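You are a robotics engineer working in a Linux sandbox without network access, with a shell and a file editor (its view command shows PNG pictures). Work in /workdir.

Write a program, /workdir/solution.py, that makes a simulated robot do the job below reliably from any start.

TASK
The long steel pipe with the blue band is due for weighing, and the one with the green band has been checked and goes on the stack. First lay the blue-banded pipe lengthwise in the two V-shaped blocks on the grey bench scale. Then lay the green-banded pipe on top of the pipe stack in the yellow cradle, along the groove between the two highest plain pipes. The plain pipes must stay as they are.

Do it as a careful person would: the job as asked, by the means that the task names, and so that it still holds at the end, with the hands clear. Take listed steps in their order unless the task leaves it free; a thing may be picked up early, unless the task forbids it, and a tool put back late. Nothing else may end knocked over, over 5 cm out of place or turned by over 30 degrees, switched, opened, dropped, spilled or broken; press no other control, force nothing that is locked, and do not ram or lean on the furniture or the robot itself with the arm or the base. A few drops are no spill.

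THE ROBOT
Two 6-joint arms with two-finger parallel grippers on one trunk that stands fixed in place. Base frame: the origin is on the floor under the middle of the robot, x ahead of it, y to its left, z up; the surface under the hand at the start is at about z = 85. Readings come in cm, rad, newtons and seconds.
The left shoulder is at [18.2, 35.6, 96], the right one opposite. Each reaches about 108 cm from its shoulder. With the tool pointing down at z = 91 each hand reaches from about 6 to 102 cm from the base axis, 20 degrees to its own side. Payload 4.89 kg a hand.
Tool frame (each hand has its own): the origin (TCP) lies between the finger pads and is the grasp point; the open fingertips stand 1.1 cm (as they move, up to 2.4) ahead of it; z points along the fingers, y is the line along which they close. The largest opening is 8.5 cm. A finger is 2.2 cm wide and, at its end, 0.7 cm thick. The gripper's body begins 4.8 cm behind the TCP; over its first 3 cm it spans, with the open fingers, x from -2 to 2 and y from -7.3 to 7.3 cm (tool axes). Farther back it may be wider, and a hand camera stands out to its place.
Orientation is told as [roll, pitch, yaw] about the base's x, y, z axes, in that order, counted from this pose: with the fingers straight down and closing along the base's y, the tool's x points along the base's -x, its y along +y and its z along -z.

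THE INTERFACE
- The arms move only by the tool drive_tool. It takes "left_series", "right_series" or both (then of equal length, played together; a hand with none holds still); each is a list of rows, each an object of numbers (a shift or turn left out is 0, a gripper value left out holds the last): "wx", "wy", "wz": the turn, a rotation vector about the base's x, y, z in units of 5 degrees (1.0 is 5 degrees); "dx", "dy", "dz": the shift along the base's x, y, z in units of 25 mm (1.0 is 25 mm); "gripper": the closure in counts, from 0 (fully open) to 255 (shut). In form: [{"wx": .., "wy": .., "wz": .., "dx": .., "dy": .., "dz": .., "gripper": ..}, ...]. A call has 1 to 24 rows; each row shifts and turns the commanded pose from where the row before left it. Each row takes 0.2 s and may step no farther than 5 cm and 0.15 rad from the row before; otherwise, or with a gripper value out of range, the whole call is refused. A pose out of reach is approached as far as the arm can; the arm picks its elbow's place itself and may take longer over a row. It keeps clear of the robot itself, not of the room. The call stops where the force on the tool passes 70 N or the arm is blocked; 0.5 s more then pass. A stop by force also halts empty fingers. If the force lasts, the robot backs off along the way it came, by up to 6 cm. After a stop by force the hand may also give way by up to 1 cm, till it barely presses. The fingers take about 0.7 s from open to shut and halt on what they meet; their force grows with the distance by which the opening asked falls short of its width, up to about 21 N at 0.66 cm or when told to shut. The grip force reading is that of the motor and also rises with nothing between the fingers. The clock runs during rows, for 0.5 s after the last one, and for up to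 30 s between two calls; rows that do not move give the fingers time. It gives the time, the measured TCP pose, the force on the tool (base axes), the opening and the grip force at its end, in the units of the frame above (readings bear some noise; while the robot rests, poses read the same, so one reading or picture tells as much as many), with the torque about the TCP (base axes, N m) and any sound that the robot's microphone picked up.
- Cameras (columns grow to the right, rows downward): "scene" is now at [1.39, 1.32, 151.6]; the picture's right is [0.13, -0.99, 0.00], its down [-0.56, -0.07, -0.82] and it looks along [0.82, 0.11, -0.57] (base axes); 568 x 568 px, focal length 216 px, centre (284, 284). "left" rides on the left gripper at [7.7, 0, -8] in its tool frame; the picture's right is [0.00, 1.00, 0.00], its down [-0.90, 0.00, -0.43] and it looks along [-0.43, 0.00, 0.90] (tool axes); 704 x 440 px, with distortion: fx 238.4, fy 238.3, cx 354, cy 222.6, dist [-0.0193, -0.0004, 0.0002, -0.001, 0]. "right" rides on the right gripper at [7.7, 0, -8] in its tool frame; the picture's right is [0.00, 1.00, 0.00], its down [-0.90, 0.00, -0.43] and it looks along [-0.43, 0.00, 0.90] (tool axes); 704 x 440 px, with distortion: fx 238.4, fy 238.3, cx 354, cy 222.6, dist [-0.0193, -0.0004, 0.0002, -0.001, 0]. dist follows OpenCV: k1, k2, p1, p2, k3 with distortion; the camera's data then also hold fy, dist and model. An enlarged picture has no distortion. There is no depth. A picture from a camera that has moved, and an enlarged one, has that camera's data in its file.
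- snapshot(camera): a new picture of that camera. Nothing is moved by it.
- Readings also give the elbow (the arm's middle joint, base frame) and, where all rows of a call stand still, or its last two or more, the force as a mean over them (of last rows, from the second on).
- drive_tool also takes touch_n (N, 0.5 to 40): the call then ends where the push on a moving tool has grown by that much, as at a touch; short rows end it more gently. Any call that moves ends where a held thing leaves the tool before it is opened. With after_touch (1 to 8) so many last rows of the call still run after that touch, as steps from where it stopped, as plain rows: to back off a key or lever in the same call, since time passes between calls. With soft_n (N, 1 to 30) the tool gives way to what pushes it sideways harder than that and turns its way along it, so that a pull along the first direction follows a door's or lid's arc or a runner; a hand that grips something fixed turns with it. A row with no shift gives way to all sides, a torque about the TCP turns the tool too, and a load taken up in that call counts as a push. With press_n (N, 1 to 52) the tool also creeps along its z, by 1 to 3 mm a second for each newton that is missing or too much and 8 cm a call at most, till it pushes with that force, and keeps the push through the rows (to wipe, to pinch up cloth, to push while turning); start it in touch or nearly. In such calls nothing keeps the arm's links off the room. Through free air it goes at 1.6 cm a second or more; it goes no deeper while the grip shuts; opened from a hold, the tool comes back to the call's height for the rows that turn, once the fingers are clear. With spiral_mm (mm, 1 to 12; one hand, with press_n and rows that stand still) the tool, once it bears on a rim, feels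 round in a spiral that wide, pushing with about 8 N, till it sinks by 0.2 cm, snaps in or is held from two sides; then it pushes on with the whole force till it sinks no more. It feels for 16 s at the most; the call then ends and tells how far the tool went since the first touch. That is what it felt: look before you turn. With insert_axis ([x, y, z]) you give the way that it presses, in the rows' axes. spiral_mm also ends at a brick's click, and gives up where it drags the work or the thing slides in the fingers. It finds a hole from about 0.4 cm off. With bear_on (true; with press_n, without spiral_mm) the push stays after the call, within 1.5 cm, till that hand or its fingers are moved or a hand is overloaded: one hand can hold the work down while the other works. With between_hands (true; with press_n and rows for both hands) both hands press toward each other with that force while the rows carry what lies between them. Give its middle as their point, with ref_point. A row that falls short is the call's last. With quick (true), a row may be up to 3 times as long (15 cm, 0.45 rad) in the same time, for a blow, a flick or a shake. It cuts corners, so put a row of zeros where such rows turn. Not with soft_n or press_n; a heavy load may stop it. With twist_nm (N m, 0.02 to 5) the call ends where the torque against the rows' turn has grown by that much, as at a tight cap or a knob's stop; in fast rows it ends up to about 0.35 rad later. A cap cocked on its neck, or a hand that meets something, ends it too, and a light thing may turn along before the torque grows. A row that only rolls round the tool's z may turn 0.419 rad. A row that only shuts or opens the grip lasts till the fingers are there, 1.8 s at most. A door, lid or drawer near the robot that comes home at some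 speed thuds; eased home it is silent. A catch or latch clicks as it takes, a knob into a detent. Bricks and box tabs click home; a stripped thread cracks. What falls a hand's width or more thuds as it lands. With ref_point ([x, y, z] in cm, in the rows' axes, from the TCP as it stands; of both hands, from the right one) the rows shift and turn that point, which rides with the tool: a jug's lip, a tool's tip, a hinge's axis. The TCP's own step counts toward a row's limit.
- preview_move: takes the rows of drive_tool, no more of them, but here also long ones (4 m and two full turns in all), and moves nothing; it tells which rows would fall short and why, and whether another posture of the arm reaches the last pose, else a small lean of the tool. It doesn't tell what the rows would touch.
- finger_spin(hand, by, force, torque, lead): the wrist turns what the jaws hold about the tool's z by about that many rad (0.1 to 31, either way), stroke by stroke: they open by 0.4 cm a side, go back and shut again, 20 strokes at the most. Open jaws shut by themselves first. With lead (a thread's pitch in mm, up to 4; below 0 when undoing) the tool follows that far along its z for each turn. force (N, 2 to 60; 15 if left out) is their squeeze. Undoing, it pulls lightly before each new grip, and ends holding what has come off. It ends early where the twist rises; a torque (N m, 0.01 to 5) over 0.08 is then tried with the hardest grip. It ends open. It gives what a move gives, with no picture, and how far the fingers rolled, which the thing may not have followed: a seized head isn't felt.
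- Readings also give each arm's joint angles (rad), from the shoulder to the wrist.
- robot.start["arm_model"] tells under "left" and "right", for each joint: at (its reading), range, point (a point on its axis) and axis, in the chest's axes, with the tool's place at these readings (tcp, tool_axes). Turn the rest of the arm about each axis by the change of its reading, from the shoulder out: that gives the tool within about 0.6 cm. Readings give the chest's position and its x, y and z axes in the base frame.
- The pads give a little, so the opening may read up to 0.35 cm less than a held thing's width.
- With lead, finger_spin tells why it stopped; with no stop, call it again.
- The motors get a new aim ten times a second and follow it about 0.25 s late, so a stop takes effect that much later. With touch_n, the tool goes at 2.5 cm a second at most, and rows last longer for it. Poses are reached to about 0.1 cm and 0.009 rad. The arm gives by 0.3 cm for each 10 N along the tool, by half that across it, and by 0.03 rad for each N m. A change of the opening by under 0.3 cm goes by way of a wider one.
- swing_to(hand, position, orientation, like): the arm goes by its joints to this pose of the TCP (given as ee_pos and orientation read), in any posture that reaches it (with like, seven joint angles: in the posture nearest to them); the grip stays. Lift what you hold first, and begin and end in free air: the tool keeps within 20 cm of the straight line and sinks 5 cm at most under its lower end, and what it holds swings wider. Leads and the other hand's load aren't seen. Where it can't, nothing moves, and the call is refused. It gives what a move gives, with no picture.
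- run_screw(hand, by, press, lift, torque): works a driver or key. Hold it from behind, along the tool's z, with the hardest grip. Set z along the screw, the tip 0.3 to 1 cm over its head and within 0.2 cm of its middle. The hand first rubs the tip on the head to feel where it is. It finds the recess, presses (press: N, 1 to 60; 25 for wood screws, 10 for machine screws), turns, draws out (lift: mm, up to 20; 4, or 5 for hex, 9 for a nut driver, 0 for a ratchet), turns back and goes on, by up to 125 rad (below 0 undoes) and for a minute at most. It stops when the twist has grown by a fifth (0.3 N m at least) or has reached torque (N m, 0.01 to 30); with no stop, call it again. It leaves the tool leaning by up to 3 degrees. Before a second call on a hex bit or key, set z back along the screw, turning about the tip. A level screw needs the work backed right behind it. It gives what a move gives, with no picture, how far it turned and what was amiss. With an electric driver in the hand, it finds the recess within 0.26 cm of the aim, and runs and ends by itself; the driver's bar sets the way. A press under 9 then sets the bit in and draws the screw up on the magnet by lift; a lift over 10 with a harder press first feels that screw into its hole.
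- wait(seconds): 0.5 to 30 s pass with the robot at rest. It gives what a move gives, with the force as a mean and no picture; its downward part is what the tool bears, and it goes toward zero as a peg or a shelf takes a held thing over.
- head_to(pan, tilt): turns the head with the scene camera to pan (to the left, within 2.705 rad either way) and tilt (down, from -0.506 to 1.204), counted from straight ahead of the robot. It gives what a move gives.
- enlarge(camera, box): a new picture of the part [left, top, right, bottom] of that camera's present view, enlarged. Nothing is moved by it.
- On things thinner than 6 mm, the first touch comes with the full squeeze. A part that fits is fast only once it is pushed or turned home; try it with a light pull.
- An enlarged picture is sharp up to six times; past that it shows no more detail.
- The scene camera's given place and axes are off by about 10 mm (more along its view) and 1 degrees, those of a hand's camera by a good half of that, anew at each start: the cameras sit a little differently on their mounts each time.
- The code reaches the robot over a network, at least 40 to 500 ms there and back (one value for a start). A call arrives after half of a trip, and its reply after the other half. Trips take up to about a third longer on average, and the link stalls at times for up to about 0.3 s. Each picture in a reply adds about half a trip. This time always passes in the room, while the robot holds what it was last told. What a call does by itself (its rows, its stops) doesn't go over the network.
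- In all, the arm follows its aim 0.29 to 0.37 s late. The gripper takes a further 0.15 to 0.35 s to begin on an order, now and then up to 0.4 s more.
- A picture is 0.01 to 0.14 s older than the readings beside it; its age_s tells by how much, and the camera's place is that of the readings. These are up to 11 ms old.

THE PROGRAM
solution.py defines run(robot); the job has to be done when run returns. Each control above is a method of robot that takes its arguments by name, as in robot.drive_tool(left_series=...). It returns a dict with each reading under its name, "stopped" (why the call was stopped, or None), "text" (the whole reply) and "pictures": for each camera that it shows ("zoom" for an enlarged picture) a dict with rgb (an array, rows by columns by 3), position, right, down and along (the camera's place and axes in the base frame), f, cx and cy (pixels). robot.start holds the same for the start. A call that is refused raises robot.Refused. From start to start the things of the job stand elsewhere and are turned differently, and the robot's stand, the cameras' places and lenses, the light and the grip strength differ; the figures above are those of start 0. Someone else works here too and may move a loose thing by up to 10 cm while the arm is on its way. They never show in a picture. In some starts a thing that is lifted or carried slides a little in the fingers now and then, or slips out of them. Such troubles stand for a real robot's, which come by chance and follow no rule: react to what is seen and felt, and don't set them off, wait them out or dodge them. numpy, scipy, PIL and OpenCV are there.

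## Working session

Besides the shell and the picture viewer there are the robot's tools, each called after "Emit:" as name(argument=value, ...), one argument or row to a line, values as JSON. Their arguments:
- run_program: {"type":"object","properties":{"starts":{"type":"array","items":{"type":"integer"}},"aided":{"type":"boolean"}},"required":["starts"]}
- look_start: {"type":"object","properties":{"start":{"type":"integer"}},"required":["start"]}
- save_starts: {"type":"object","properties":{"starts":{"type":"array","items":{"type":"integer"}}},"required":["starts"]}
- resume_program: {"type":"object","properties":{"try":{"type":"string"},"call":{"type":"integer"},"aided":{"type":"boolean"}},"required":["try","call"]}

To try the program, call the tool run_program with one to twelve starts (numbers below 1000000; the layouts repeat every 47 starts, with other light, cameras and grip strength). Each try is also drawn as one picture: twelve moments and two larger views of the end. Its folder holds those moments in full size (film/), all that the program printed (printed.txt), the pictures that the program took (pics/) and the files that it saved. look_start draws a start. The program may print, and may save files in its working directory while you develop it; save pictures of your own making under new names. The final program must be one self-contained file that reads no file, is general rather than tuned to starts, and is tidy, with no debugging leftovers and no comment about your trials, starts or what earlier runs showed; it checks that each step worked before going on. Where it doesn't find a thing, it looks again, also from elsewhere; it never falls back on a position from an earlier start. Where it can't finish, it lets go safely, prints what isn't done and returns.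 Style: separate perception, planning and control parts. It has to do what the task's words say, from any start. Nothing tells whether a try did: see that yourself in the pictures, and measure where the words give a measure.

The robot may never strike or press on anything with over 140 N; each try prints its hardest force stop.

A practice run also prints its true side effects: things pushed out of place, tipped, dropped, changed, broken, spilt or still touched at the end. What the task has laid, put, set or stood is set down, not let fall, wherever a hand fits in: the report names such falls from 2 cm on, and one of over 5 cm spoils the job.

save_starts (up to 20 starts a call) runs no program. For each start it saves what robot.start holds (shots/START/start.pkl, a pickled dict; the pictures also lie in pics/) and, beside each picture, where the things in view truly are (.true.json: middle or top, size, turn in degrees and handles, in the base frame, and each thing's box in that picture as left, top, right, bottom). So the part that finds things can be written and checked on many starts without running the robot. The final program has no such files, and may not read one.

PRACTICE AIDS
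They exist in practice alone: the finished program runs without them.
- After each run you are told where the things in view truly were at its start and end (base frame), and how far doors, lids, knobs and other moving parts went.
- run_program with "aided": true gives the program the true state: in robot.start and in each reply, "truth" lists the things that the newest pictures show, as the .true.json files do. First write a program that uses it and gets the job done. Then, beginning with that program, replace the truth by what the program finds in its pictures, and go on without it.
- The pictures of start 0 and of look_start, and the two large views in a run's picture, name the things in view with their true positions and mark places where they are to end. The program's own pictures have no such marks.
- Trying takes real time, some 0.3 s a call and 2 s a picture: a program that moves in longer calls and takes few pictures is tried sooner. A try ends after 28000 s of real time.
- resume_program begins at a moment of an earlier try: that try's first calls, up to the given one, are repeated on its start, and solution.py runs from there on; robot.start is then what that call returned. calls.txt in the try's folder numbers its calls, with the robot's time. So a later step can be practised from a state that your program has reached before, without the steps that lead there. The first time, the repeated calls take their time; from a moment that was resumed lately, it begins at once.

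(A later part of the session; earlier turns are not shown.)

```bash
cd /workdir; cat src/10_head.py src/20_view.py src/25_find.py
```

```text
"""Lays the blue-banded pipe in the scale's V-blocks, then the green-banded one on the stack.

A pipe is too heavy for a plain pinch. Each hand therefore shuts its jaws on it from above and
turns them about the tool axis until they jam, as a pipe wrench does; the two hands turn opposite
ways, so that their torques cancel. On its way each pipe is set down on the bench once to change
the grip, and where only one arm reaches, that arm slides it along its rest.

Lengths are in cm, angles in rad, forces in N and torques in N m, all in the base frame.
"""
from dataclasses import astuple, dataclass, replace

import cv2
import numpy as np
from scipy.optimize import least_squares
from scipy.spatial.transform import Rotation

HANDS = ("left", "right")
AHEAD, LEFT, UP = np.eye(3)
TOOL_DOWN = np.diag([-1.0, 1.0, -1.0])
DEG = np.pi / 180

CAMERA_PLACE = np.array([7.7, 0.0, -8.0])
CLEAR_SIGHT = 14 * DEG

BENCH_Z = 85.0
PIPE_RADIUS, PIPE_HALF, PIPE_WEIGHT = 3.8, 21.75, 47.0
BAND_STATION, BAND_HALF = 17.7, 1.2


class Trouble(Exception):
    """A step did not work; the job looks again and starts it anew."""


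# ======================================================================================
# Geometry
# ======================================================================================

def dot(a, b):
    return np.sum(a * b, axis=-1)


def norm(a):
    return np.sqrt(dot(a, a))


def unit(a):
    return a / norm(a)[..., None]


def vector(*parts):
    return np.stack(np.broadcast_arrays(*parts), axis=-1).astype(float)


def scaled(amount, direction):
    return np.asarray(amount)[..., None] * direction


def apply(rotation, point):
    return dot(rotation, np.asarray(point)[..., None, :])


def turn(axis, angle):
    """Rotation matrices about the coordinate axis 0, 1 or 2."""
    angle = np.asarray(angle, float)
    i, j = (axis + 1) % 3, (axis + 2) % 3
    matrix = np.zeros(angle.shape + (3, 3))
    matrix[..., axis, axis] = 1
    matrix[..., i, i] = matrix[..., j, j] = np.cos(angle)
    matrix[..., j, i] = np.sin(angle)
    matrix[..., i, j] = -np.sin(angle)
    return matrix


def rotation_vector(matrix):
    return Rotation.from_matrix(matrix).as_rotvec()


def wrap(angle):
    return (angle + np.pi) % (2 * np.pi) - np.pi


def ramp(value, zero, one):
    return np.clip((value - zero) / (one - zero), 0, 1)


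def heading(yaw, rise=0.0):
    return vector(np.cos(yaw) * np.cos(rise), np.sin(yaw) * np.cos(rise), np.sin(rise))


def grid(*spans):
    return vector(*np.meshgrid(*spans, indexing="ij")).reshape(-1, len(spans))


@dataclass
class Pipe:
    """One pipe pose, or an array of them. A station is a distance from the centre along the axis."""
    centre: np.ndarray
    axis: np.ndarray

    def at(self, station):
        return self.centre + scaled(station, self.axis)

    def line(self, stations):
        return self.centre[..., None, :] + scaled(stations, self.axis[..., None, :])

    def frame(self):
        side = unit(np.cross(UP, self.axis))
        return np.stack([self.axis, side, np.cross(self.axis, side)], axis=-1)

    def extent(self):
        return self.centre, self.frame(), np.array([PIPE_HALF, PIPE_RADIUS, PIPE_RADIUS])

    def facing(self, direction):
        return Pipe(self.centre, self.axis if self.axis @ direction >= 0 else -self.axis)


@dataclass
class Frame:
    """Where a fixture stands on the bench, and how it is turned."""
    origin: np.ndarray
    yaw: float

    def world(self, points):
        return self.origin + np.asarray(points, float) @ turn(2, self.yaw).T

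    def local(self, points):
        return (points - self.origin) @ turn(2, self.yaw)

    def boxes(self, extents):
        return [Box(self, *np.reshape(extent, (3, 2)).T) for extent in extents]


@dataclass
class Box:
    frame: Frame
    low: np.ndarray
    high: np.ndarray

    def extent(self):
        return self.frame.world((self.low + self.high) / 2), turn(2, self.frame.yaw), (self.high - self.low) / 2


def minimise(cost, low, high, size=120, rounds=100, seed=0):
    """Differential evolution on a cost that takes one candidate a row."""
    rng = np.random.default_rng(seed)
    low, high = np.array(low, float), np.array(high, float)
    pool = rng.uniform(low, high, (6 * size, len(low)))
    costs = cost(pool)
    keep = np.argsort(costs)[:size]
    pool, costs = pool[keep], costs[keep]
    for _ in range(rounds):
        good = pool[np.argsort(costs)[rng.integers(size // 5, size=size)]]
        spread = pool[rng.permutation(size)] - pool[rng.permutation(size)]
        trial = pool + rng.uniform(0.4, 0.9, (size, 1)) * (good - pool + spread)
        trial = np.clip(np.where(rng.random(pool.shape) < 0.85, trial, pool), low, high)
        trial_costs = cost(trial)
        better = trial_costs < costs
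        pool[better], costs[better] = trial[better], trial_costs[better]
    return pool[np.argmin(costs)], costs.min()


# ======================================================================================
# Perception
# ======================================================================================

class View:
    """One picture, freed of distortion and colour cast, with the place it was taken from."""

    def __init__(self, picture, arm_spheres=()):
        self.given = np.array(picture["position"]), np.c_[picture["right"], picture["down"], picture["along"]]
        self.origin, self.axes = self.given
        self.focal = np.array([picture["f"], picture.get("fy", picture["f"])])
        self.middle = np.array([picture["cx"], picture["cy"]])
        rgb = np.ascontiguousarray(picture["rgb"], np.uint8)
        self.clear = np.ones(rgb.shape[:2], np.uint8)
        if "dist" in picture:
            matrix = np.r_[np.c_[np.diag(self.focal), self.middle], [UP]]
            rgb = cv2.undistort(rgb, matrix, np.array(picture["dist"], float))
            row, column = np.indices(self.clear.shape)
            self.clear[row > self.middle[1] + 34 + 0.7 * np.maximum(np.abs(column - self.middle[0]) - 135, 0)] = 0
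        for spheres in arm_spheres:
            self._hide(spheres)
        self.grey = cv2.cvtColor(rgb, cv2.COLOR_RGB2GRAY)
        self.shade = np.log(self._balanced(rgb.astype(np.float32)) + 0.03)
        self.tones = self._tones()

    def _hide(self, spheres):
        for pixel, depth, radius in zip(*self.project(spheres), Arm.RADII):
            if depth > radius and np.abs(pixel).max() < 3000:
                cv2.circle(self.clear, pixel.astype(int).tolist(), int(1.15 * self.focal[0] * radius / depth), 0, -1)

    def _balanced(self, rgb):
        """Scales the channels so that the prevailing grey, the bench, is 1."""
        pixels = rgb[::3, ::3][self.clear[::3, ::3] > 0]
        pixels = pixels[(pixels.min(-1) > np.percentile(pixels.min(-1), 50)) & (pixels.max(-1) < 250)]
        tint = unit(np.median(pixels, axis=0))
        for limit in (0.12, 0.06):
            spread = norm(unit(pixels) - tint)
            grey = np.median(pixels[spread <= max(limit, np.percentile(spread, 20))], axis=0)
            tint = unit(grey)
        return rgb / grey.astype(np.float32)

    def _tones(self):
        """How much each pixel looks like each of the paints and metals that matter."""
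        red, green, blue = np.moveaxis(cv2.GaussianBlur(self.shade, (0, 0), 0.7), -1, 0)
        light = (red + green + blue) / 3
        tones = {
            "green": ramp(green - np.maximum(red, blue), 0.2, 0.45),
            "blue": ramp(blue - red, 0.2, 0.5) * ramp(blue - green, 0.1, 0.25),
            "yellow": ramp(np.minimum(red, green) - blue, 0.25, 0.55) * ramp(red - green, 0.55, 0.35),
            "enamel": ramp(green - red, 0.1, 0.22) * ramp(green - blue, 0.0, 0.08),
            "steel": ramp(red - green, -0.01, 0.06) * ramp(red - blue, 0.45, 0.3) * ramp(light, -0.05, -0.4),
        }
        return {name: (tone * self.clear).astype(np.float32) for name, tone in tones.items()}

    def contrast(self, inside, outside):
        """How unlike the picture is on the two sides of supposed edges, from 0 to 1."""
        step = norm(self.sample(self.shade, inside) - self.sample(self.shade, outside))
        return step / (step + 0.4) * self.sample(self.clear, inside) * self.sample(self.clear, outside)

    def correct(self, mount):
        """Applies the camera's shift and turn on its mount, both in its own axes."""
        origin, axes = self.given
        self.origin, self.axes = origin + axes @ mount[:3], axes @ Rotation.from_rotvec(mount[3:]).as_matrix()
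        return self

    def project(self, points):
        local = (points - self.origin) @ self.axes
        return local[..., :2] / np.maximum(local[..., 2:], 1.0) * self.focal + self.middle, local[..., 2]

    def rays(self, pixels):
        flat = (np.asarray(pixels, float) - self.middle) / self.focal
        return unit(vector(flat[..., 0], flat[..., 1], 1) @ self.axes.T)

    def sample(self, layers, points):
        """The layers' values where these points show; nothing where they are hidden or out of view."""
        pixels, depth = self.project(points)
        pixels = np.where(depth[..., None] > 1, pixels, -9).astype(np.float32)
        sheet = np.resize(pixels, (depth.size // 256 + 1, 256, 2))
        values = cv2.remap(layers, sheet, None, cv2.INTER_LINEAR).reshape((-1,) + layers.shape[2:])
        return values[:depth.size].reshape(depth.shape + layers.shape[2:])


def shared_spots(first, second):
    """Pixels of the same spots in two views, tracked in their projections onto the bench."""
    pitch = 0.2
    corner = (first.origin + second.origin) / 2 * [1, 1, 0] + [-45, -45, BENCH_Z]
    grid = corner + pitch * vector(*np.indices((450, 450))[::-1], 0)
    maps, usable = [], (grid[..., 0] > 28) & (grid[..., 0] < 112)
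    for view in (first, second):
        grey = np.log(view.sample(view.grey.astype(np.float32), grid) + 20)
        detail = cv2.GaussianBlur(grey, (0, 0), 1.0) - cv2.GaussianBlur(grey, (0, 0), 6.0)
        detail /= np.sqrt(cv2.GaussianBlur(detail ** 2, (0, 0), 8.0)) + 0.02
        maps.append(np.clip(128 + 50 * detail, 0, 255).astype(np.uint8))
        usable &= (view.sample(view.clear, grid) > 0) & (unit(grid - view.origin)[..., 2] < -0.55)
    spots = cv2.goodFeaturesToTrack(maps[0], 400, 0.02, 8, blockSize=9,
                                    mask=cv2.erode(usable.astype(np.uint8), np.ones((21, 21))))
    if spots is None:
        return np.zeros((0, 2)), np.zeros((0, 2))
    there, _, _ = cv2.calcOpticalFlowPyrLK(maps[0], maps[1], spots, None, winSize=(21, 21), maxLevel=2)
    back, _, _ = cv2.calcOpticalFlowPyrLK(maps[1], maps[0], there, None, winSize=(21, 21), maxLevel=2)
    alike = [np.corrcoef(*(cv2.getRectSubPix(m, (21, 21), p[0].tolist()).ravel() + np.linspace(0, 0.1, 441)
                           for m, p in zip(maps, pair)))[0, 1] for pair in zip(spots, there)]
    good = (norm(back - spots)[:, 0] < 0.5) & (np.array(alike) > 0.7)
    return tuple(view.project(corner + pitch * vector(*found[good, 0].T, 0))[0]
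                 for view, found in ((first, spots), (second, there)))


def find_mount(views):
    """How a hand camera really sits on its mount: the correction that makes its views agree.

    Two sight lines of a spot have to meet, and those of most spots meet on the bench.
    """
    def misses(mount):
        for view in views:
            view.correct(mount)
        parts = []
        for first, second, (first_pixels, second_pixels) in pairs:
            a, b = (view.origin + scaled((BENCH_Z - view.origin[2]) / ray[:, 2], ray)
                    for view, ray in ((first, first.rays(first_pixels)), (second, second.rays(second_pixels))))
            parallax = unit((a - first.origin) / (a - first.origin)[:, 2:] - (a - second.origin) / (a - second.origin)[:, 2:])
            parts.append(vector(np.cross(parallax, a - b)[:, 2], dot(parallax, a - b)))
        return np.concatenate(parts).ravel()

    mount, usual = np.zeros(6), np.array([0.6] * 3 + [0.6 * DEG] * 3)
    for scales in ((0.5, 0.15), (0.1, 0.05)):
        pairs = [(first, second, shared_spots(first.correct(mount), second.correct(mount)))
                 for i, first in enumerate(views) for second in views[:i]]
        for scale in scales:
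            mount = least_squares(lambda guess: np.r_[misses(guess), 0.03 * guess / usual], mount,
                                  loss="cauchy", f_scale=scale, x_scale=usual).x
    return mount, np.count_nonzero(norm(misses(mount).reshape(-1, 2)) < 0.1)



def peaks(places, scores, count, apart):
    """The best places, each some way from the others."""
    found = []
    while len(found) < count and scores.max() > 0:
        found.append(places[np.argmax(scores)])
        scores = np.where(norm(places - found[-1]) < apart, 0, scores)
    return found


def pipe_match(view, pipe, colour):
    """How well pipe poses, band ahead, agree with a view: for the band, the steel and the outline."""
    side, top = (pipe.frame()[:, None, :, i] for i in (1, 2))
    axis = pipe.axis[:, None]
    offset = (view.origin - pipe.centre)[:, None]
    bearing = np.arctan2(dot(offset, top), dot(offset, side))
    horizon = np.arccos(PIPE_RADIUS / np.maximum(np.hypot(dot(offset, top), dot(offset, side)), 5))

    def skin(stations, shares, radius=PIPE_RADIUS):
        stations, shares = grid(stations, shares).T
        angle = bearing + shares * horizon
        return pipe.line(stations) + radius * (scaled(np.cos(angle), side) + scaled(np.sin(angle), top))

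    def tone(name, stations):
        return view.sample(view.tones[name], skin(stations, [-0.75, -0.4, 0, 0.4, 0.75])).mean(-1)

    band = tone(colour, BAND_STATION + np.array([-0.8, 0, 0.8])) - tone(colour, BAND_STATION + np.array([-1.7, 1.7]))
    steel = tone("steel", np.r_[np.linspace(-21, 15, 8), 20.5])
    flanks = [skin(np.linspace(-20, 20, 11), [-1, 1], PIPE_RADIUS + step) for step in (-0.3, 0.3)]
    edges = view.contrast(*flanks).mean(-1)
    for sign in (-1, 1):
        open_end = sign * dot(offset, axis) > PIPE_HALF
        rim = skin([sign * PIPE_HALF], np.linspace(-0.7, 0.7, 5))
        rim = np.where(open_end[..., None], 2 * pipe.line([sign * PIPE_HALF]) - rim, rim)
        sight = unit(rim - view.origin)
        outwards = 0.3 * unit(axis - scaled(dot(axis, sight), sight))
        edges += 0.2 * view.contrast(rim - outwards, rim + outwards).mean(-1)
    return vector(band, steel, edges)


def find_pipe(views, colour, likely, other=None):
    """The pipe with this band, its axis pointing to the band; None unless two views show it well."""
    def pipes(rows):
        axis = heading(rows[:, 3], rows[:, 4])
        return Pipe(rows[:, :3] - BAND_STATION * axis, axis)

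    def cost(rows):
        pipe = pipes(rows)
        sunk = shortfall(pipe.centre[:, 2] - PIPE_HALF * np.abs(pipe.axis[:, 2]), BENCH_Z + PIPE_RADIUS - 0.8)
        merged = shortfall(Room(other=[other]).gaps(pipe.line(np.linspace(-18, 18, 7)), PIPE_RADIUS), -1).max(-1)
        return sunk + merged - sum(pipe_match(view, pipe, colour) for view in views) @ [1.5, 0.7, 2.0]

    def fit(seed, reach, rounds):
        return minimise(cost, np.subtract(seed, reach), np.add(seed, reach), size=40, rounds=rounds)

    spots = grid(np.arange(20, 120, 2.0), np.arange(-80, 80, 2.0), np.arange(89, 116, 2.0))
    votes = sum(view.sample(cv2.blur(view.tones[colour], (9, 9)), spots) for view in views)
    fits = [fit([*seed, 0, 0], [5, 5, 5, np.pi, 0.4], 25) for seed in peaks(spots, votes, 4, 7.0)]
    for axis in (likely.axis, -likely.axis):
        seed = [*likely.centre + BAND_STATION * axis, np.arctan2(axis[1], axis[0]), np.arcsin(axis[2])]
        fits.append(fit(seed, [3, 3, 1.5, 0.1, 0.05], 20))
    pipe = pipes(fit(min(fits, key=lambda found: found[1])[0], [1.5, 1.5, 1.5, 0.1, 0.1], 40)[0][None])
    band, steel, edges = np.sort(np.concatenate([pipe_match(view, pipe, colour) for view in views]).T)
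    find_pipe.last = band, steel, edges
    return Pipe(pipe.centre[0], pipe.axis[0]) if band[-1] > 0.55 and steel[-2] > 0.35 and edges[-2] > 0.25 else None


class Pattern:
    """A fixture's looks in its own frame: patches of some paint, and straight edges."""

    def __init__(self, patches, edges):
        self.patches = [(tone, weight, np.array(points, float)) for tone, weight, points in patches]
        points = np.concatenate([np.linspace(first, last, 8)[1:-1] for first, last in edges])
        across = np.repeat([0.3 * unit(np.cross(UP, np.subtract(last, first))) for first, last in edges], 6, axis=0)
        self.edges = points - across, points + across

    def match(self, view, rows, blur=1):
        """The agreement of the paint and, in a sharp view, of the edges at rows of x, y and yaw."""
        def placed(points):
            return rows[:, None] * [1, 1, 0] + points @ turn(2, -rows[:, 2])

        paint = sum(weight * view.sample(cv2.blur(view.tones[tone], (blur, blur)) if blur > 1 else view.tones[tone],
                                         placed(points)).mean(-1) for tone, weight, points in self.patches)
        return vector(paint, view.contrast(*map(placed, self.edges)).mean(-1) if blur == 1 else 0)

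    def find(self, views, xs, ys, least):
        places = grid(np.arange(*xs, 1.25), np.arange(*ys, 1.25), np.linspace(-0.36, 0.36, 9))
        votes = np.concatenate([sum(self.match(view, part, 5)[:, 0] for view in views)
                                for part in np.array_split(places, 4)])
        reach = np.array([4, 4, 0.4])
        fits = [minimise(lambda rows: -sum(self.match(view, rows) for view in views) @ [1.0, 2.0],
                         seed - reach, seed + reach, size=40, rounds=35) for seed in peaks(places, votes, 2, 4.0)]
        if not fits:
            return None
        best = min(fits, key=lambda fit: fit[1])[0]
        paint, edges = np.concatenate([self.match(view, best[None]) for view in views]).T
        self.last = paint, edges
        return Frame(best * [1, 1, 0], best[2]) if paint.max() > least and edges.max() > 0.15 else None


def outline(x0, x1, y0, y1, z):
    corners = [(x0, y0, z), (x1, y0, z), (x1, y1, z), (x0, y1, z)]
    return list(zip(corners, corners[1:] + corners[:1]))


def disc(x, y, z, radius):
    return np.array([x, y, z]) + radius * heading(np.arange(6) * np.pi / 3)


SCALE_LOOKS = Pattern(
    patches=[("yellow", 0.5, disc(-14.5, -12.5, 89.8, 0.9)), ("yellow", -0.5, disc(-14.5, -12.5, 89.8, 1.9)),
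             ("green", 0.5, disc(-14.5, -16.5, 89.8, 0.9)), ("green", -0.5, disc(-14.5, -16.5, 89.8, 1.9))],
    edges=outline(-11.5, 13.5, -19, 6, 90.2))
GAUGE_LOOKS = Pattern(
    patches=[("enamel", 1.0, grid(np.linspace(-24, 30, 7), [-4.3, 4.3], [87])),
             ("enamel", -0.7, grid([-24, -16, -8, 12, 20, 28], [-7.5, 7.5], [86])),
             ("green", 0.4, disc(1.5, -7.5, 88.5, 0.4))],
    edges=outline(-25, 33, -5.3, 5.3, 87))
CRADLE_LOOKS = Pattern(
    patches=[("yellow", 1.0, grid([-15.7, -12.3, 12.3, 15.7], [-18.7, -17.2, 17.2, 18.7], [85.5])),
             ("yellow", -1.0, grid([-17.5, -10.5, 10.5, 17.5], [-18.7, 18.7], [85.5]))],
    edges=[edge for x in (-14, 14) for y in (-1, 1) for edge in outline(x - 2.5, x + 2.5, 16.8 * y, 19.5 * y, 85.5)[1:]])
```

```bash
cd /workdir; cat src/30_arm.py src/35_route.py src/38_site.py src/40_plan.py
```

```text
# ======================================================================================
# Planning: the arms and the room they have
# ======================================================================================

class Arm:
    """Closed-form kinematics of one arm, elbow up, and the spheres that wrap it."""

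    UPPER, FORE, SHOULDER_OFFSET, WRIST_OFFSET, WRIST, TOOL = 42.5, 39.2, 13.8, 13.4, 10.0, 24.2
    LINK_RADII = [8.0, 7.0, 6.0, 6.0, 7.0, 6.0, 4.8, 4.8, 4.8, 5.5, 5.5, 6.0, 6.0]
    GRIPPER = np.array([[0, 0, -18.5, 4.5], [0, 0, -13.5, 4.2], [0, 0, -9.0, 3.9], [7.9, 0, -8.6, 2.6],
                        [0, 5.3, -7.0, 2.2], [0, -5.3, -7.0, 2.2], [0, 5.5, -4.3, 2.0], [0, -5.5, -4.3, 2.0],
                        [0, 4.8, -1.3, 1.2], [0, -4.8, -1.3, 1.2]]
                       + [[x, y, 0.7, 0.45] for x in (-0.7, 0.7) for y in (-4.6, 4.6)])
    RADII = np.r_[LINK_RADII, GRIPPER[:, 3]]
    INNER, OUTER, COARSE = slice(0, 5), slice(11, 19), slice(1, 21)

    def __init__(self, hand, start):
        model = start["arm_model"][hand]
        self.mirror = np.array([1.0, 1.0 if hand == "right" else -1.0, 1.0])
        self.base = (np.array(model["point"][0]) + start["chest position"]) * self.mirror
        self.low, self.high = np.delete(model["range"], 2, axis=0).T

    def solve(self, point, axes):
        """Joint angles for tool poses, and how far (about cm) these lie inside the arm's reach."""
        axes = axes * np.outer(self.mirror, self.mirror)
        x, z = axes[..., 0], axes[..., 2]
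        wrist = point * self.mirror - self.TOOL * z - self.base
        radius = np.hypot(wrist[..., 0], wrist[..., 1])
        q1 = np.arctan2(wrist[..., 1], wrist[..., 0]) - np.arcsin(np.minimum(self.WRIST_OFFSET / radius, 1))
        out, side = heading(q1), heading(q1 + np.pi / 2)
        q5 = np.arccos(np.clip(dot(z, side), -1, 1))
        droop = np.arctan2(-dot(z, out), -z[..., 2])
        link = heading(q1, -droop)
        far, high = dot(wrist - self.WRIST * link, out), (wrist - self.WRIST * link)[..., 2]
        span = np.hypot(far, high)
        bend = np.clip((span ** 2 - self.UPPER ** 2 - self.FORE ** 2) / (2 * self.UPPER * self.FORE), -1, 1)
        q3 = np.arccos(bend)
        q2 = np.arctan2(far, high) - np.arctan2(self.FORE * np.sin(q3), self.UPPER + self.FORE * bend)
        q4 = (q2 + q3 - droop - self.low[3]) % (2 * np.pi) + self.low[3]
        q6 = np.arctan2(-dot(x, np.cross(z, link)), -dot(x, link))
        joints = vector(q1, q2, q3, q4, q5, q6)
        to_stops = np.minimum(joints - self.low, self.high - joints)
        to_stops[..., 2] = self.high[2] - q3
        slack = vector(self.UPPER + self.FORE - span, 15 * to_stops.min(-1),
                       radius - self.WRIST_OFFSET - 4, 15 * (np.sin(q5) - 0.3))
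        return joints, slack.min(-1)

    def place(self, joints):
        """Tool point, tool axes and sphere centres at these joint angles."""
        q1, q2, q3, q4, q5, q6 = np.moveaxis(joints, -1, 0)
        side = heading(q1 + np.pi / 2)
        elbow = self.base + self.UPPER * heading(q1, np.pi / 2 - q2)
        first = elbow + self.FORE * heading(q1, np.pi / 2 - q2 - q3)
        link = heading(q1, q4 - q2 - q3)
        second = first + self.WRIST_OFFSET * side
        third = second + self.WRIST * link
        z = scaled(np.sin(q5), heading(q1, q4 - q2 - q3 - np.pi / 2)) + scaled(np.cos(q5), side)
        x = -scaled(np.cos(q6), link) - scaled(np.sin(q6), np.cross(z, link))
        axes = np.stack([x, np.cross(z, x), z], axis=-1) * np.outer(self.mirror, self.mirror)
        point = (third + self.TOOL * z) * self.mirror
        links = [self.base + 0 * side]
        links += [self.base + self.SHOULDER_OFFSET * side + t * (elbow - self.base) for t in (0, 0.33, 0.67, 1)]
        links += [elbow + t * (first - elbow) for t in (0, 0.25, 0.5, 0.75, 1)]
        links += [(first + second) / 2, second, third]
        gripper = point[..., None, :] + self.GRIPPER[:, :3] @ np.swapaxes(axes, -1, -2)
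        return point, axes, np.concatenate([np.stack(links, axis=-2) * self.mirror, gripper], axis=-2)


def gap_between(spheres, others, part=Arm.COARSE, other_part=Arm.COARSE):
    """The least gap between some spheres of one arm and some of another, or of the same one."""
    a, b = spheres[..., part, :].astype(np.float32), others[..., other_part, :].astype(np.float32)
    squares = dot(a, a)[..., None] + dot(b, b)[..., None, :] - 2 * a @ np.swapaxes(b, -1, -2)
    gaps = np.sqrt(np.maximum(squares, 0)) - np.float32(Arm.RADII[part, None] + Arm.RADII[other_part])
    return gaps.min(axis=(-1, -2))


class Room:
    """What the arms and a carried pipe keep clear of: named lists of boxes and pipes."""

    FAR = 6.0

    def __init__(self, **parts):
        self.parts = parts
        self.things = [thing for part in parts.values() for thing in part if thing is not None]

    def changed(self, **parts):
        return Room(**{**self.parts, **parts})

    def gaps(self, centres, radii):
        """The gap of each sphere to the nearest thing, up to FAR."""
        shape = centres.shape[:-1]
        radii = np.broadcast_to(radii, shape).astype(np.float32).ravel()
        points = np.ascontiguousarray(centres.reshape(-1, 3).T, np.float32)
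        low, high = points - radii - self.FAR, points + radii + self.FAR
        gaps = np.full(len(radii), self.FAR, np.float32)
        for thing in self.things:
            middle, axes, half = thing.extent()
            least, most = np.float32([middle - np.abs(axes) @ half, middle + np.abs(axes) @ half])
            near = np.flatnonzero((low[2] < most[2]) & (low[1] < most[1]) & (high[1] > least[1])
                                  & (low[0] < most[0]) & (high[0] > least[0]))
            local = np.abs(axes.T @ (points[:, near] - middle[:, None]))
            if isinstance(thing, Pipe):
                local, half = np.array([local[0], np.hypot(local[1], local[2])]), half[:2]
            beyond = local - half[:, None]
            distance = np.sqrt((np.maximum(beyond, 0) ** 2).sum(0)) + np.minimum(beyond.max(0), 0)
            gaps[near] = np.minimum(gaps[near], distance - radii[near])
        return gaps.reshape(shape)

    def arm_gap(self, spheres):
        """The least gap of an arm to the room and to itself."""
        to_room = self.gaps(spheres[..., 2:, :], Arm.RADII[2:]).min(-1)
        return np.minimum(to_room, gap_between(spheres, spheres, Arm.INNER, Arm.OUTER))

    def pipe_gaps(self, pipe):
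        """The gaps at points all over a pipe: along its length and round both rims."""
        ring = PIPE_RADIUS * np.roll(heading(np.arange(8) * np.pi / 4), 1, axis=-1)
        points = np.r_[scaled(np.linspace(-18, 18, 13), AHEAD), ring + PIPE_HALF * AHEAD, ring - PIPE_HALF * AHEAD]
        return self.gaps(pipe.centre[..., None, :] + points @ np.swapaxes(pipe.frame(), -1, -2),
                         np.r_[np.full(13, PIPE_RADIUS), np.zeros(16)])

def shortfall(value, wanted):
    return np.maximum(wanted - value, 0)


def polyline(corners, count):
    """Count samples on each leg of a path whose corners lie along the last axis but one."""
    steps = (np.arange(1, count + 1) / count)[:, None]
    legs = [corners[..., i, None, :] * (1 - steps) + corners[..., i + 1, None, :] * steps
            for i in range(corners.shape[-2] - 1)]
    return np.concatenate([corners[..., :1, :]] + legs, axis=-2)


def plan_route(arms, room, now, goal):
    """Corners of a free path in joint space, for both arms; those without a goal stay."""
    movers = list(goal)
    ends = {hand: (now[hand], goal.get(hand, now[hand])) for hand in HANDS}
    span = np.array([0.7, 0.9, 0.8, 0.8, 0.4, 0.8] * len(movers))

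    def corners(detours):
        paths = {}
        for hand, (first, last) in ends.items():
            bulge = detours[:, 6 * movers.index(hand):][:, :6] if hand in goal else 0 * detours[:, :6]
            low, high = arms[hand].low + [0, 0, 0.3, 0, 3.4, 0], arms[hand].high - [0, 0, 0.1, 0, 0.3, 0]
            vias = [np.clip(first + t * (last - first) + bulge, np.minimum(low, first), high) for t in (0.2, 0.8)]
            paths[hand] = np.stack(np.broadcast_arrays(first, *vias, last), axis=-2)
        return paths

    def crowding(detours):
        spheres = {hand: arms[hand].place(polyline(path, 8))[2] for hand, path in corners(detours).items()}
        checks = [(gap_between(*spheres.values()), 2.0)] + [(room.arm_gap(spheres[hand]), 3.0) for hand in movers]
        return sum(shortfall(gaps, np.minimum(margin, gaps[:, [0, -1]].min(-1) - 0.2)[:, None]).max(-1)
                   for gaps, margin in checks)

    detour = np.zeros(len(span))
    if crowding(detour[None])[0] > 0:
        detour, _ = minimise(lambda rows: 5 * crowding(rows) + norm(rows), -span, span, size=40, rounds=20)
        if crowding(detour[None])[0] > 0.5:
            return None
    return {hand: path[0] for hand, path in corners(detour[None]).items() if hand in goal}


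def plan_look(arm, room, joints, other, target, direction, distance, yaws=None):
    """Joint angles at which the hand camera sees the target from about that way and distance.

    With yaws, the picture's upward side faces about one of them.
    """
    def poses(rows):
        sway_x, sway_y, yaw, stretch = rows.T
        sight = unit(direction + vector(sway_x, sway_y, 0))
        side = unit(np.cross(heading(yaw), sight))
        axes = np.stack([np.cross(side, sight), side, sight], axis=-1) @ turn(1, CLEAR_SIGHT)
        camera = target - scaled(distance * stretch, sight)
        return camera, sight, arm.solve(camera - axes @ CAMERA_PLACE, axes)

    def cost(rows):
        camera, sight, (angles, slack) = poses(rows)
        spheres = arm.place(angles)[2]
        offset = other - camera[:, None]
        depth = np.clip(dot(offset, sight[:, None]), 0, distance)
        in_sight = shortfall(norm(offset - depth[..., None] * sight[:, None]) - Arm.RADII, 0.45 * depth).max(-1)
        faults = shortfall(slack, 2) + shortfall(room.arm_gap(spheres), 4) + shortfall(gap_between(spheres, other), 3)
        askew = 0 if yaws is None else np.abs(wrap(rows[:, 2, None] - np.array(yaws))).min(-1)
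        return (20 * faults + 0.2 * in_sight + 12 * dot(rows[:, :2], rows[:, :2]) + 8 * (rows[:, 3] - 1) ** 2
                + askew ** 2 + 0.1 * np.abs(angles - joints).max(-1))

    best, least = minimise(cost, [-1.2, -1.2, -np.pi, 0.8], [1.2, 1.2, np.pi, 1.9], size=50, rounds=30)
    return poses(best[None])[2][0][0] if least < 25 else None



# ======================================================================================
# Planning: the fixtures, and the places where a pipe can lie
# ======================================================================================

BASE = Frame(np.zeros(3), 0.0)
BRUSH = 0.5  # The bench and the stack may be brushed by a fingertip, so they count as this much lower.
BENCH_BOXES = [(20, 130, -150, 150, 60, BENCH_Z - BRUSH)]
TRUNK_BOXES = [(-6, 3, -3.5, 3.5, 80, 145), (-10, 7, -9, 9, 143, 165)]
SCALE_BOXES = [(-17.3, 13.6, -19.2, 6.2, 80, 90.2), (-11.6, -8.6, -4.2, 4.2, 80, 94.2), (10.7, 13.6, -4.2, 4.2, 80, 94.2)]
GAUGE_BOXES = [
    (-25, 33, -5.3, 5.3, 80, 87), (-24, -11, -1.3, 1.3, 80, 88.5), (-1, 4, -9.6, -5, 80, 89.3),  # bed, rail, key
    (-11.5, -8.4, -4.2, 4.2, 80, 92.5), (15.7, 18.8, -4.2, 4.2, 80, 92.5),  # V-blocks
    (-26.5, -22.2, -4.6, 4.6, 80, 99.5), (25.6, 33, -5.2, 5.2, 80, 101), (25.6, 36, -8, 8, 101, 112),  # anvil, stop, display
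    (31.5, 41, -21, -11, 80, 112), (10, 14, 8.5, 15.5, 80, 92.8), (8, 18.5, 18.5, 48.5, 80, 91.3),  # bottle, stamp, caps
    (-30, 12, -75, -44, 80, 87), (-14, 14, -62, -46, 80, 96), (12, 40, -75, -44, 80, 110)]  # deburring machine
CRADLE_BOXES = [(x - 2.5, x + 2.5, y - 2.3, y + 2.3, 80, 97) for x in (-14, 14) for y in (-17.4, 17.4)]
STACK_FACE = [(side * 3.85 * row, 110.9 - 6.57 * row) for row in (1, 2, 3) for side in (-1, 1)]
GROOVE_Z, VEE_Z, NEAR_VEE = 110.9, 96.1, -10.1


def furnish(scale, gauge, cradle):
    plain = [Pipe(cradle.world([0, y, z - BRUSH]), heading(cradle.yaw)) for y, z in STACK_FACE]
    return Room(bench=BASE.boxes(BENCH_BOXES), trunk=BASE.boxes(TRUNK_BOXES), scale=scale.boxes(SCALE_BOXES),
                gauge=gauge.boxes(GAUGE_BOXES), cradle=cradle.boxes(CRADLE_BOXES) + plain)


@dataclass
class Berth:
    """A range of pipe poses to choose from, by three numbers within bounds.

    choose() gives their courses, with the axis pointing from the right hand to the left, and their costs.
    """
    support: str
    bounds: list
    choose: callable


def bench_berth(spot):
    def choose(x, y, yaw):
        cost = 0.003 * (x - spot[0]) ** 2 + 0.002 * (y - spot[1]) ** 2 + 2 * (yaw - np.pi / 2) ** 2
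        return vector(x, y, BENCH_Z + PIPE_RADIUS, yaw, 0), cost

    return Berth("bench", [(38, 84), (spot[1] - 15, spot[1] + 15), (55 * DEG, 125 * DEG)], choose)


def groove_berth(cradle):
    """In the groove, the near end standing out so that the right hand can hold it."""
    def choose(short, *_):
        return vector(*cradle.world(vector(-short, 0, GROOVE_Z)).T, cradle.yaw, 0), 0.01 * short ** 2

    return Berth("cradle", [(0, 16), (0, 0), (0, 0)], choose)


def vee_berth(scale):
    """In both V-blocks, perhaps a little short of their middle."""
    def choose(short, *_):
        return vector(*scale.world(vector(-short, 0, VEE_Z)).T, scale.yaw + np.pi, 0), 0.2 * short

    return Berth("scale", [(0, 7), (0, 0), (0, 0)], choose)


def ramp_berth(scale):
    """The far part in the near V-block and the near end on the bench."""
    def choose(short, skew, _):
        rise = np.arcsin((VEE_Z + 0.3 - BENCH_Z - PIPE_RADIUS) / (PIPE_HALF + short))
        centre = scale.world([NEAR_VEE, 0, VEE_Z + 0.3]) - scaled(short, heading(scale.yaw + skew, rise))
        return vector(*centre.T, scale.yaw + skew + np.pi, -rise), 0.05 * short + 20 * skew ** 2

    return Berth("scale", [(6, 17), (-15 * DEG, 5 * DEG), (0, 0)], choose)


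# ======================================================================================
# Planning: grips and the ways of a pipe
# ======================================================================================

GRIP_DEPTH, JAM_ANGLE, STANDOFF = 0.9, 23 * DEG, 7.5
MARGINS = np.r_[np.full(11, 2.5), np.full(6, 1.2), np.full(8, 0.55)]
GRIP_BOUNDS = [(-19, 19), (-70 * DEG, 70 * DEG), (-3 * DEG, 7 * DEG), (-1, 1)]


def course_of(pipe):
    """A pipe pose as x, y, z, yaw, rise and roll."""
    return np.r_[pipe.centre, np.arctan2(pipe.axis[1], pipe.axis[0]), np.arcsin(pipe.axis[2]), 0]


def pipe_on(course):
    return Pipe(course[..., :3], heading(course[..., 3], course[..., 4]))


def course_axes(course):
    return turn(2, course[..., 3]) @ turn(1, -course[..., 4]) @ turn(0, course[..., 5])


@dataclass
class Grip:
    """Where a hand holds: its lean round the pipe, its pitch along it, its camera's side and its way of jamming."""
    station: float
    lean: float
    pitch: float
    flip: float
    twist: float

    def pose(self, course, jam=0.0, back=0.0):
        frame = course_axes(course)
        axes = frame @ (turn(0, self.lean) @ TOOL_DOWN @ turn(2, np.pi * (self.flip > 0)) @ turn(1, self.pitch)
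                        @ turn(2, np.sign(self.twist) * jam * JAM_ANGLE))
        return course[..., :3] + scaled(self.station, frame[..., 0]) + scaled(GRIP_DEPTH - back, axes[..., 2]), axes


@dataclass
class Move:
    """Grips, the corners of the pipe's course, and by how many cm they fall short of the safety margins."""
    grips: dict
    corners: np.ndarray
    faults: float

    def doable(self):
        return self.faults < 0.7


def handling_cost(arms, room, grips, course):
    """Faults and unease of taking a pipe at a course's first pose, leading it along and leaving it at the last."""
    stages = np.concatenate([course[:, [0, 0]], course, course[:, [-1, -1]]], axis=1)
    jam, back = np.r_[0, 0, np.ones(course.shape[1]), 0, 0], np.r_[STANDOFF, np.zeros(course.shape[1] + 2), STANDOFF]
    faults, unease, spheres = 0, 0, []
    for hand, grip in grips.items():
        joints, slack = arms[hand].solve(*grip.pose(stages, jam, back))
        spheres.append(arms[hand].place(joints)[2])
        gaps = room.gaps(spheres[-1][..., 2:, :], Arm.RADII[2:])
        faults += (shortfall(slack, 1.2).max(-1) + shortfall(gaps, MARGINS).max((-1, -2))
                   + shortfall(gap_between(spheres[-1], spheres[-1], Arm.INNER, Arm.OUTER), 0.5).max(-1)
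                   + shortfall(1.2, np.abs(np.diff(joints, axis=1))).max((-1, -2)))
        leans = grip.lean + course[..., 5]
        unease += (0.15 * shortfall(slack, 5).max(-1) + 0.5 * shortfall(gaps[:, [1, -2], 11:], 2.0).max(-1).sum(-1)
                   + 0.8 * (leans ** 2).max(-1) + 30 * grip.pitch[:, 0] ** 2)
    if len(spheres) == 2:
        between = gap_between(*spheres).min(-1)
        faults, unease = faults + shortfall(between, 0.8), unease + 0.15 * shortfall(between, 3)
    return faults, unease


def search(build, cost, bounds, size, rounds):
    """The move with the least faults, and among those the least uneasy one."""
    def total(rows):
        faults, unease = cost(rows)
        return 6 * faults + unease

    found = []
    for seed in range(3):
        found.append(minimise(total, *np.transpose(bounds), size, rounds, seed))
        best = min(found, key=lambda result: result[1])[0][None]
        faults = cost(best)[0][0]
        if faults < 0.1 or faults > 3 and seed > 0:
            break
    search.last = cost(best)
    grips, corners = build(best)
    return Move({hand: Grip(*(part.item() for part in astuple(grip))) for hand, grip in grips.items()}, corners[0], faults)


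def first_sound(moves):
    """The first of some moves that has no faults, else the one with the least."""
    seen = []
    for move in moves:
        if move.faults < 0.1:
            return move
        seen.append(move)
    return min(seen, key=lambda move: move.faults)


def plan_carry(arms, room, pipe, berth):
    """Both hands lift a pipe, whose axis points to the left hand, and lay it in a berth."""
    start = course_of(pipe)
    beside_berth = room.changed(**dict.fromkeys(["bench", berth.support], []))

    def build(rows):
        left, right, (twist, roll), choice, slant, (lift, drop), detour = np.split(rows.T, [4, 8, 10, 13, 15, 17])
        grips = {"left": Grip(*left[..., None], twist[:, None]), "right": Grip(*right[..., None], -twist[:, None])}
        goal = np.c_[berth.choose(*choice)[0], roll]
        goal[:, 3] = start[3] + wrap(goal[:, 3] - start[3])
        up = start + scaled(lift, vector(*slant, 1, 0, 0, 0))
        over = goal + scaled(drop, np.r_[UP, 0, 0, 0])
        via = (up + over) / 2 + np.insert(detour, 4, 0, axis=0).T
        return grips, np.stack(np.broadcast_arrays(start, up, via, over, goal), axis=1)

    def cost(rows):
        grips, corners = build(rows)
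        course = polyline(corners, 6)[:, np.r_[0, 2, 6:19, 22, 24]]
        faults, unease = handling_cost(arms, room, grips, course[:, ::2])
        gaps = room.pipe_gaps(pipe_on(course))
        faults += shortfall(gaps[:, 2:-2], 2.1).max((-1, -2))
        for end, beside in ((0, 1), (-1, -2)):
            raised = course[:, beside, 2:3] - course[:, end, 2:3]
            faults += shortfall(gaps[:, beside], np.minimum(gaps[:, end], 1.0) - 0.1).max(-1)
            unease += 1.5 * shortfall(gaps[:, beside], np.minimum(gaps[:, end] + 0.5 * raised, 2)).max(-1)
        room_left = beside_berth.pipe_gaps(pipe_on(corners[:, -1])).min(-1)
        left, right = grips.values()
        share = (np.maximum(left.station, -right.station) / np.maximum(left.station - right.station, 1))[:, 0]
        faults += shortfall(room_left, 1.0) + 20 * shortfall(0.85, share)
        unease += (berth.choose(*rows.T[10:13])[1] + 8 * (share - 0.5) ** 2 + 0.8 * (left.lean - right.lean)[:, 0] ** 2
                   + 0.3 * shortfall(room_left, 3) + 0.2 * shortfall(gaps[:, 2:-2], 4).max((-1, -2))
                   + 0.003 * ((course[:, 2:-2, 2] - BENCH_Z) ** 2).mean(-1)
                   + 0.06 * (corners[..., 2].max(-1) - BENCH_Z) + np.abs(rows[:, 13:]) @ [0.3, 0.3, 0, 0, 0.02, 0.02, 0, 0.3, 0.3])
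        return faults, unease

    bounds = ([(0, 19.3)] + GRIP_BOUNDS[1:] + [(-19.3, 0)] + GRIP_BOUNDS[1:] + [(-1, 1), (-1.1, 1.1)] + berth.bounds
              + [(-0.7, 0.7), (-0.7, 0.7), (3, 18), (3, 18), (-25, 12), (-20, 20), (-8, 15), (-0.7, 0.7), (-0.4, 0.4)])
    return search(build, cost, bounds, 70, 260)


def plan_slide(arms, room, hand, corners, stations=(-19, 19), best_station=0):
    """One hand leads a pipe along a course on which it stays supported."""
    course = polyline(corners, 4)

    def build(rows):
        return {hand: Grip(*rows.T[..., None])}, corners[None]

    def cost(rows):
        faults, unease = handling_cost(arms, room, build(rows)[0], np.tile(course, (len(rows), 1, 1)))
        return faults, unease + 0.003 * (rows[:, 0] - best_station) ** 2

    return search(build, cost, [stations] + GRIP_BOUNDS[1:] + [(-1, 1)], 40, 30)


def plan_ramp(pipe, scale, home):
    """The course of a pipe that leans in the near V-block: level it, and push it over and into the far one."""
    def through_vee(centre_x, rise):
        axis = heading(scale.yaw, rise)
        return course_of(Pipe(scale.world([NEAR_VEE, 0, VEE_Z]) + (centre_x - NEAR_VEE) * axis, axis))

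    centre_x = NEAR_VEE + (pipe.centre - scale.world([NEAR_VEE, 0, VEE_Z])) @ pipe.axis
    return np.array([course_of(pipe), through_vee(centre_x, 0.07), through_vee(-9, 0.07), through_vee(-7, 0),
                     course_of(home)])
```

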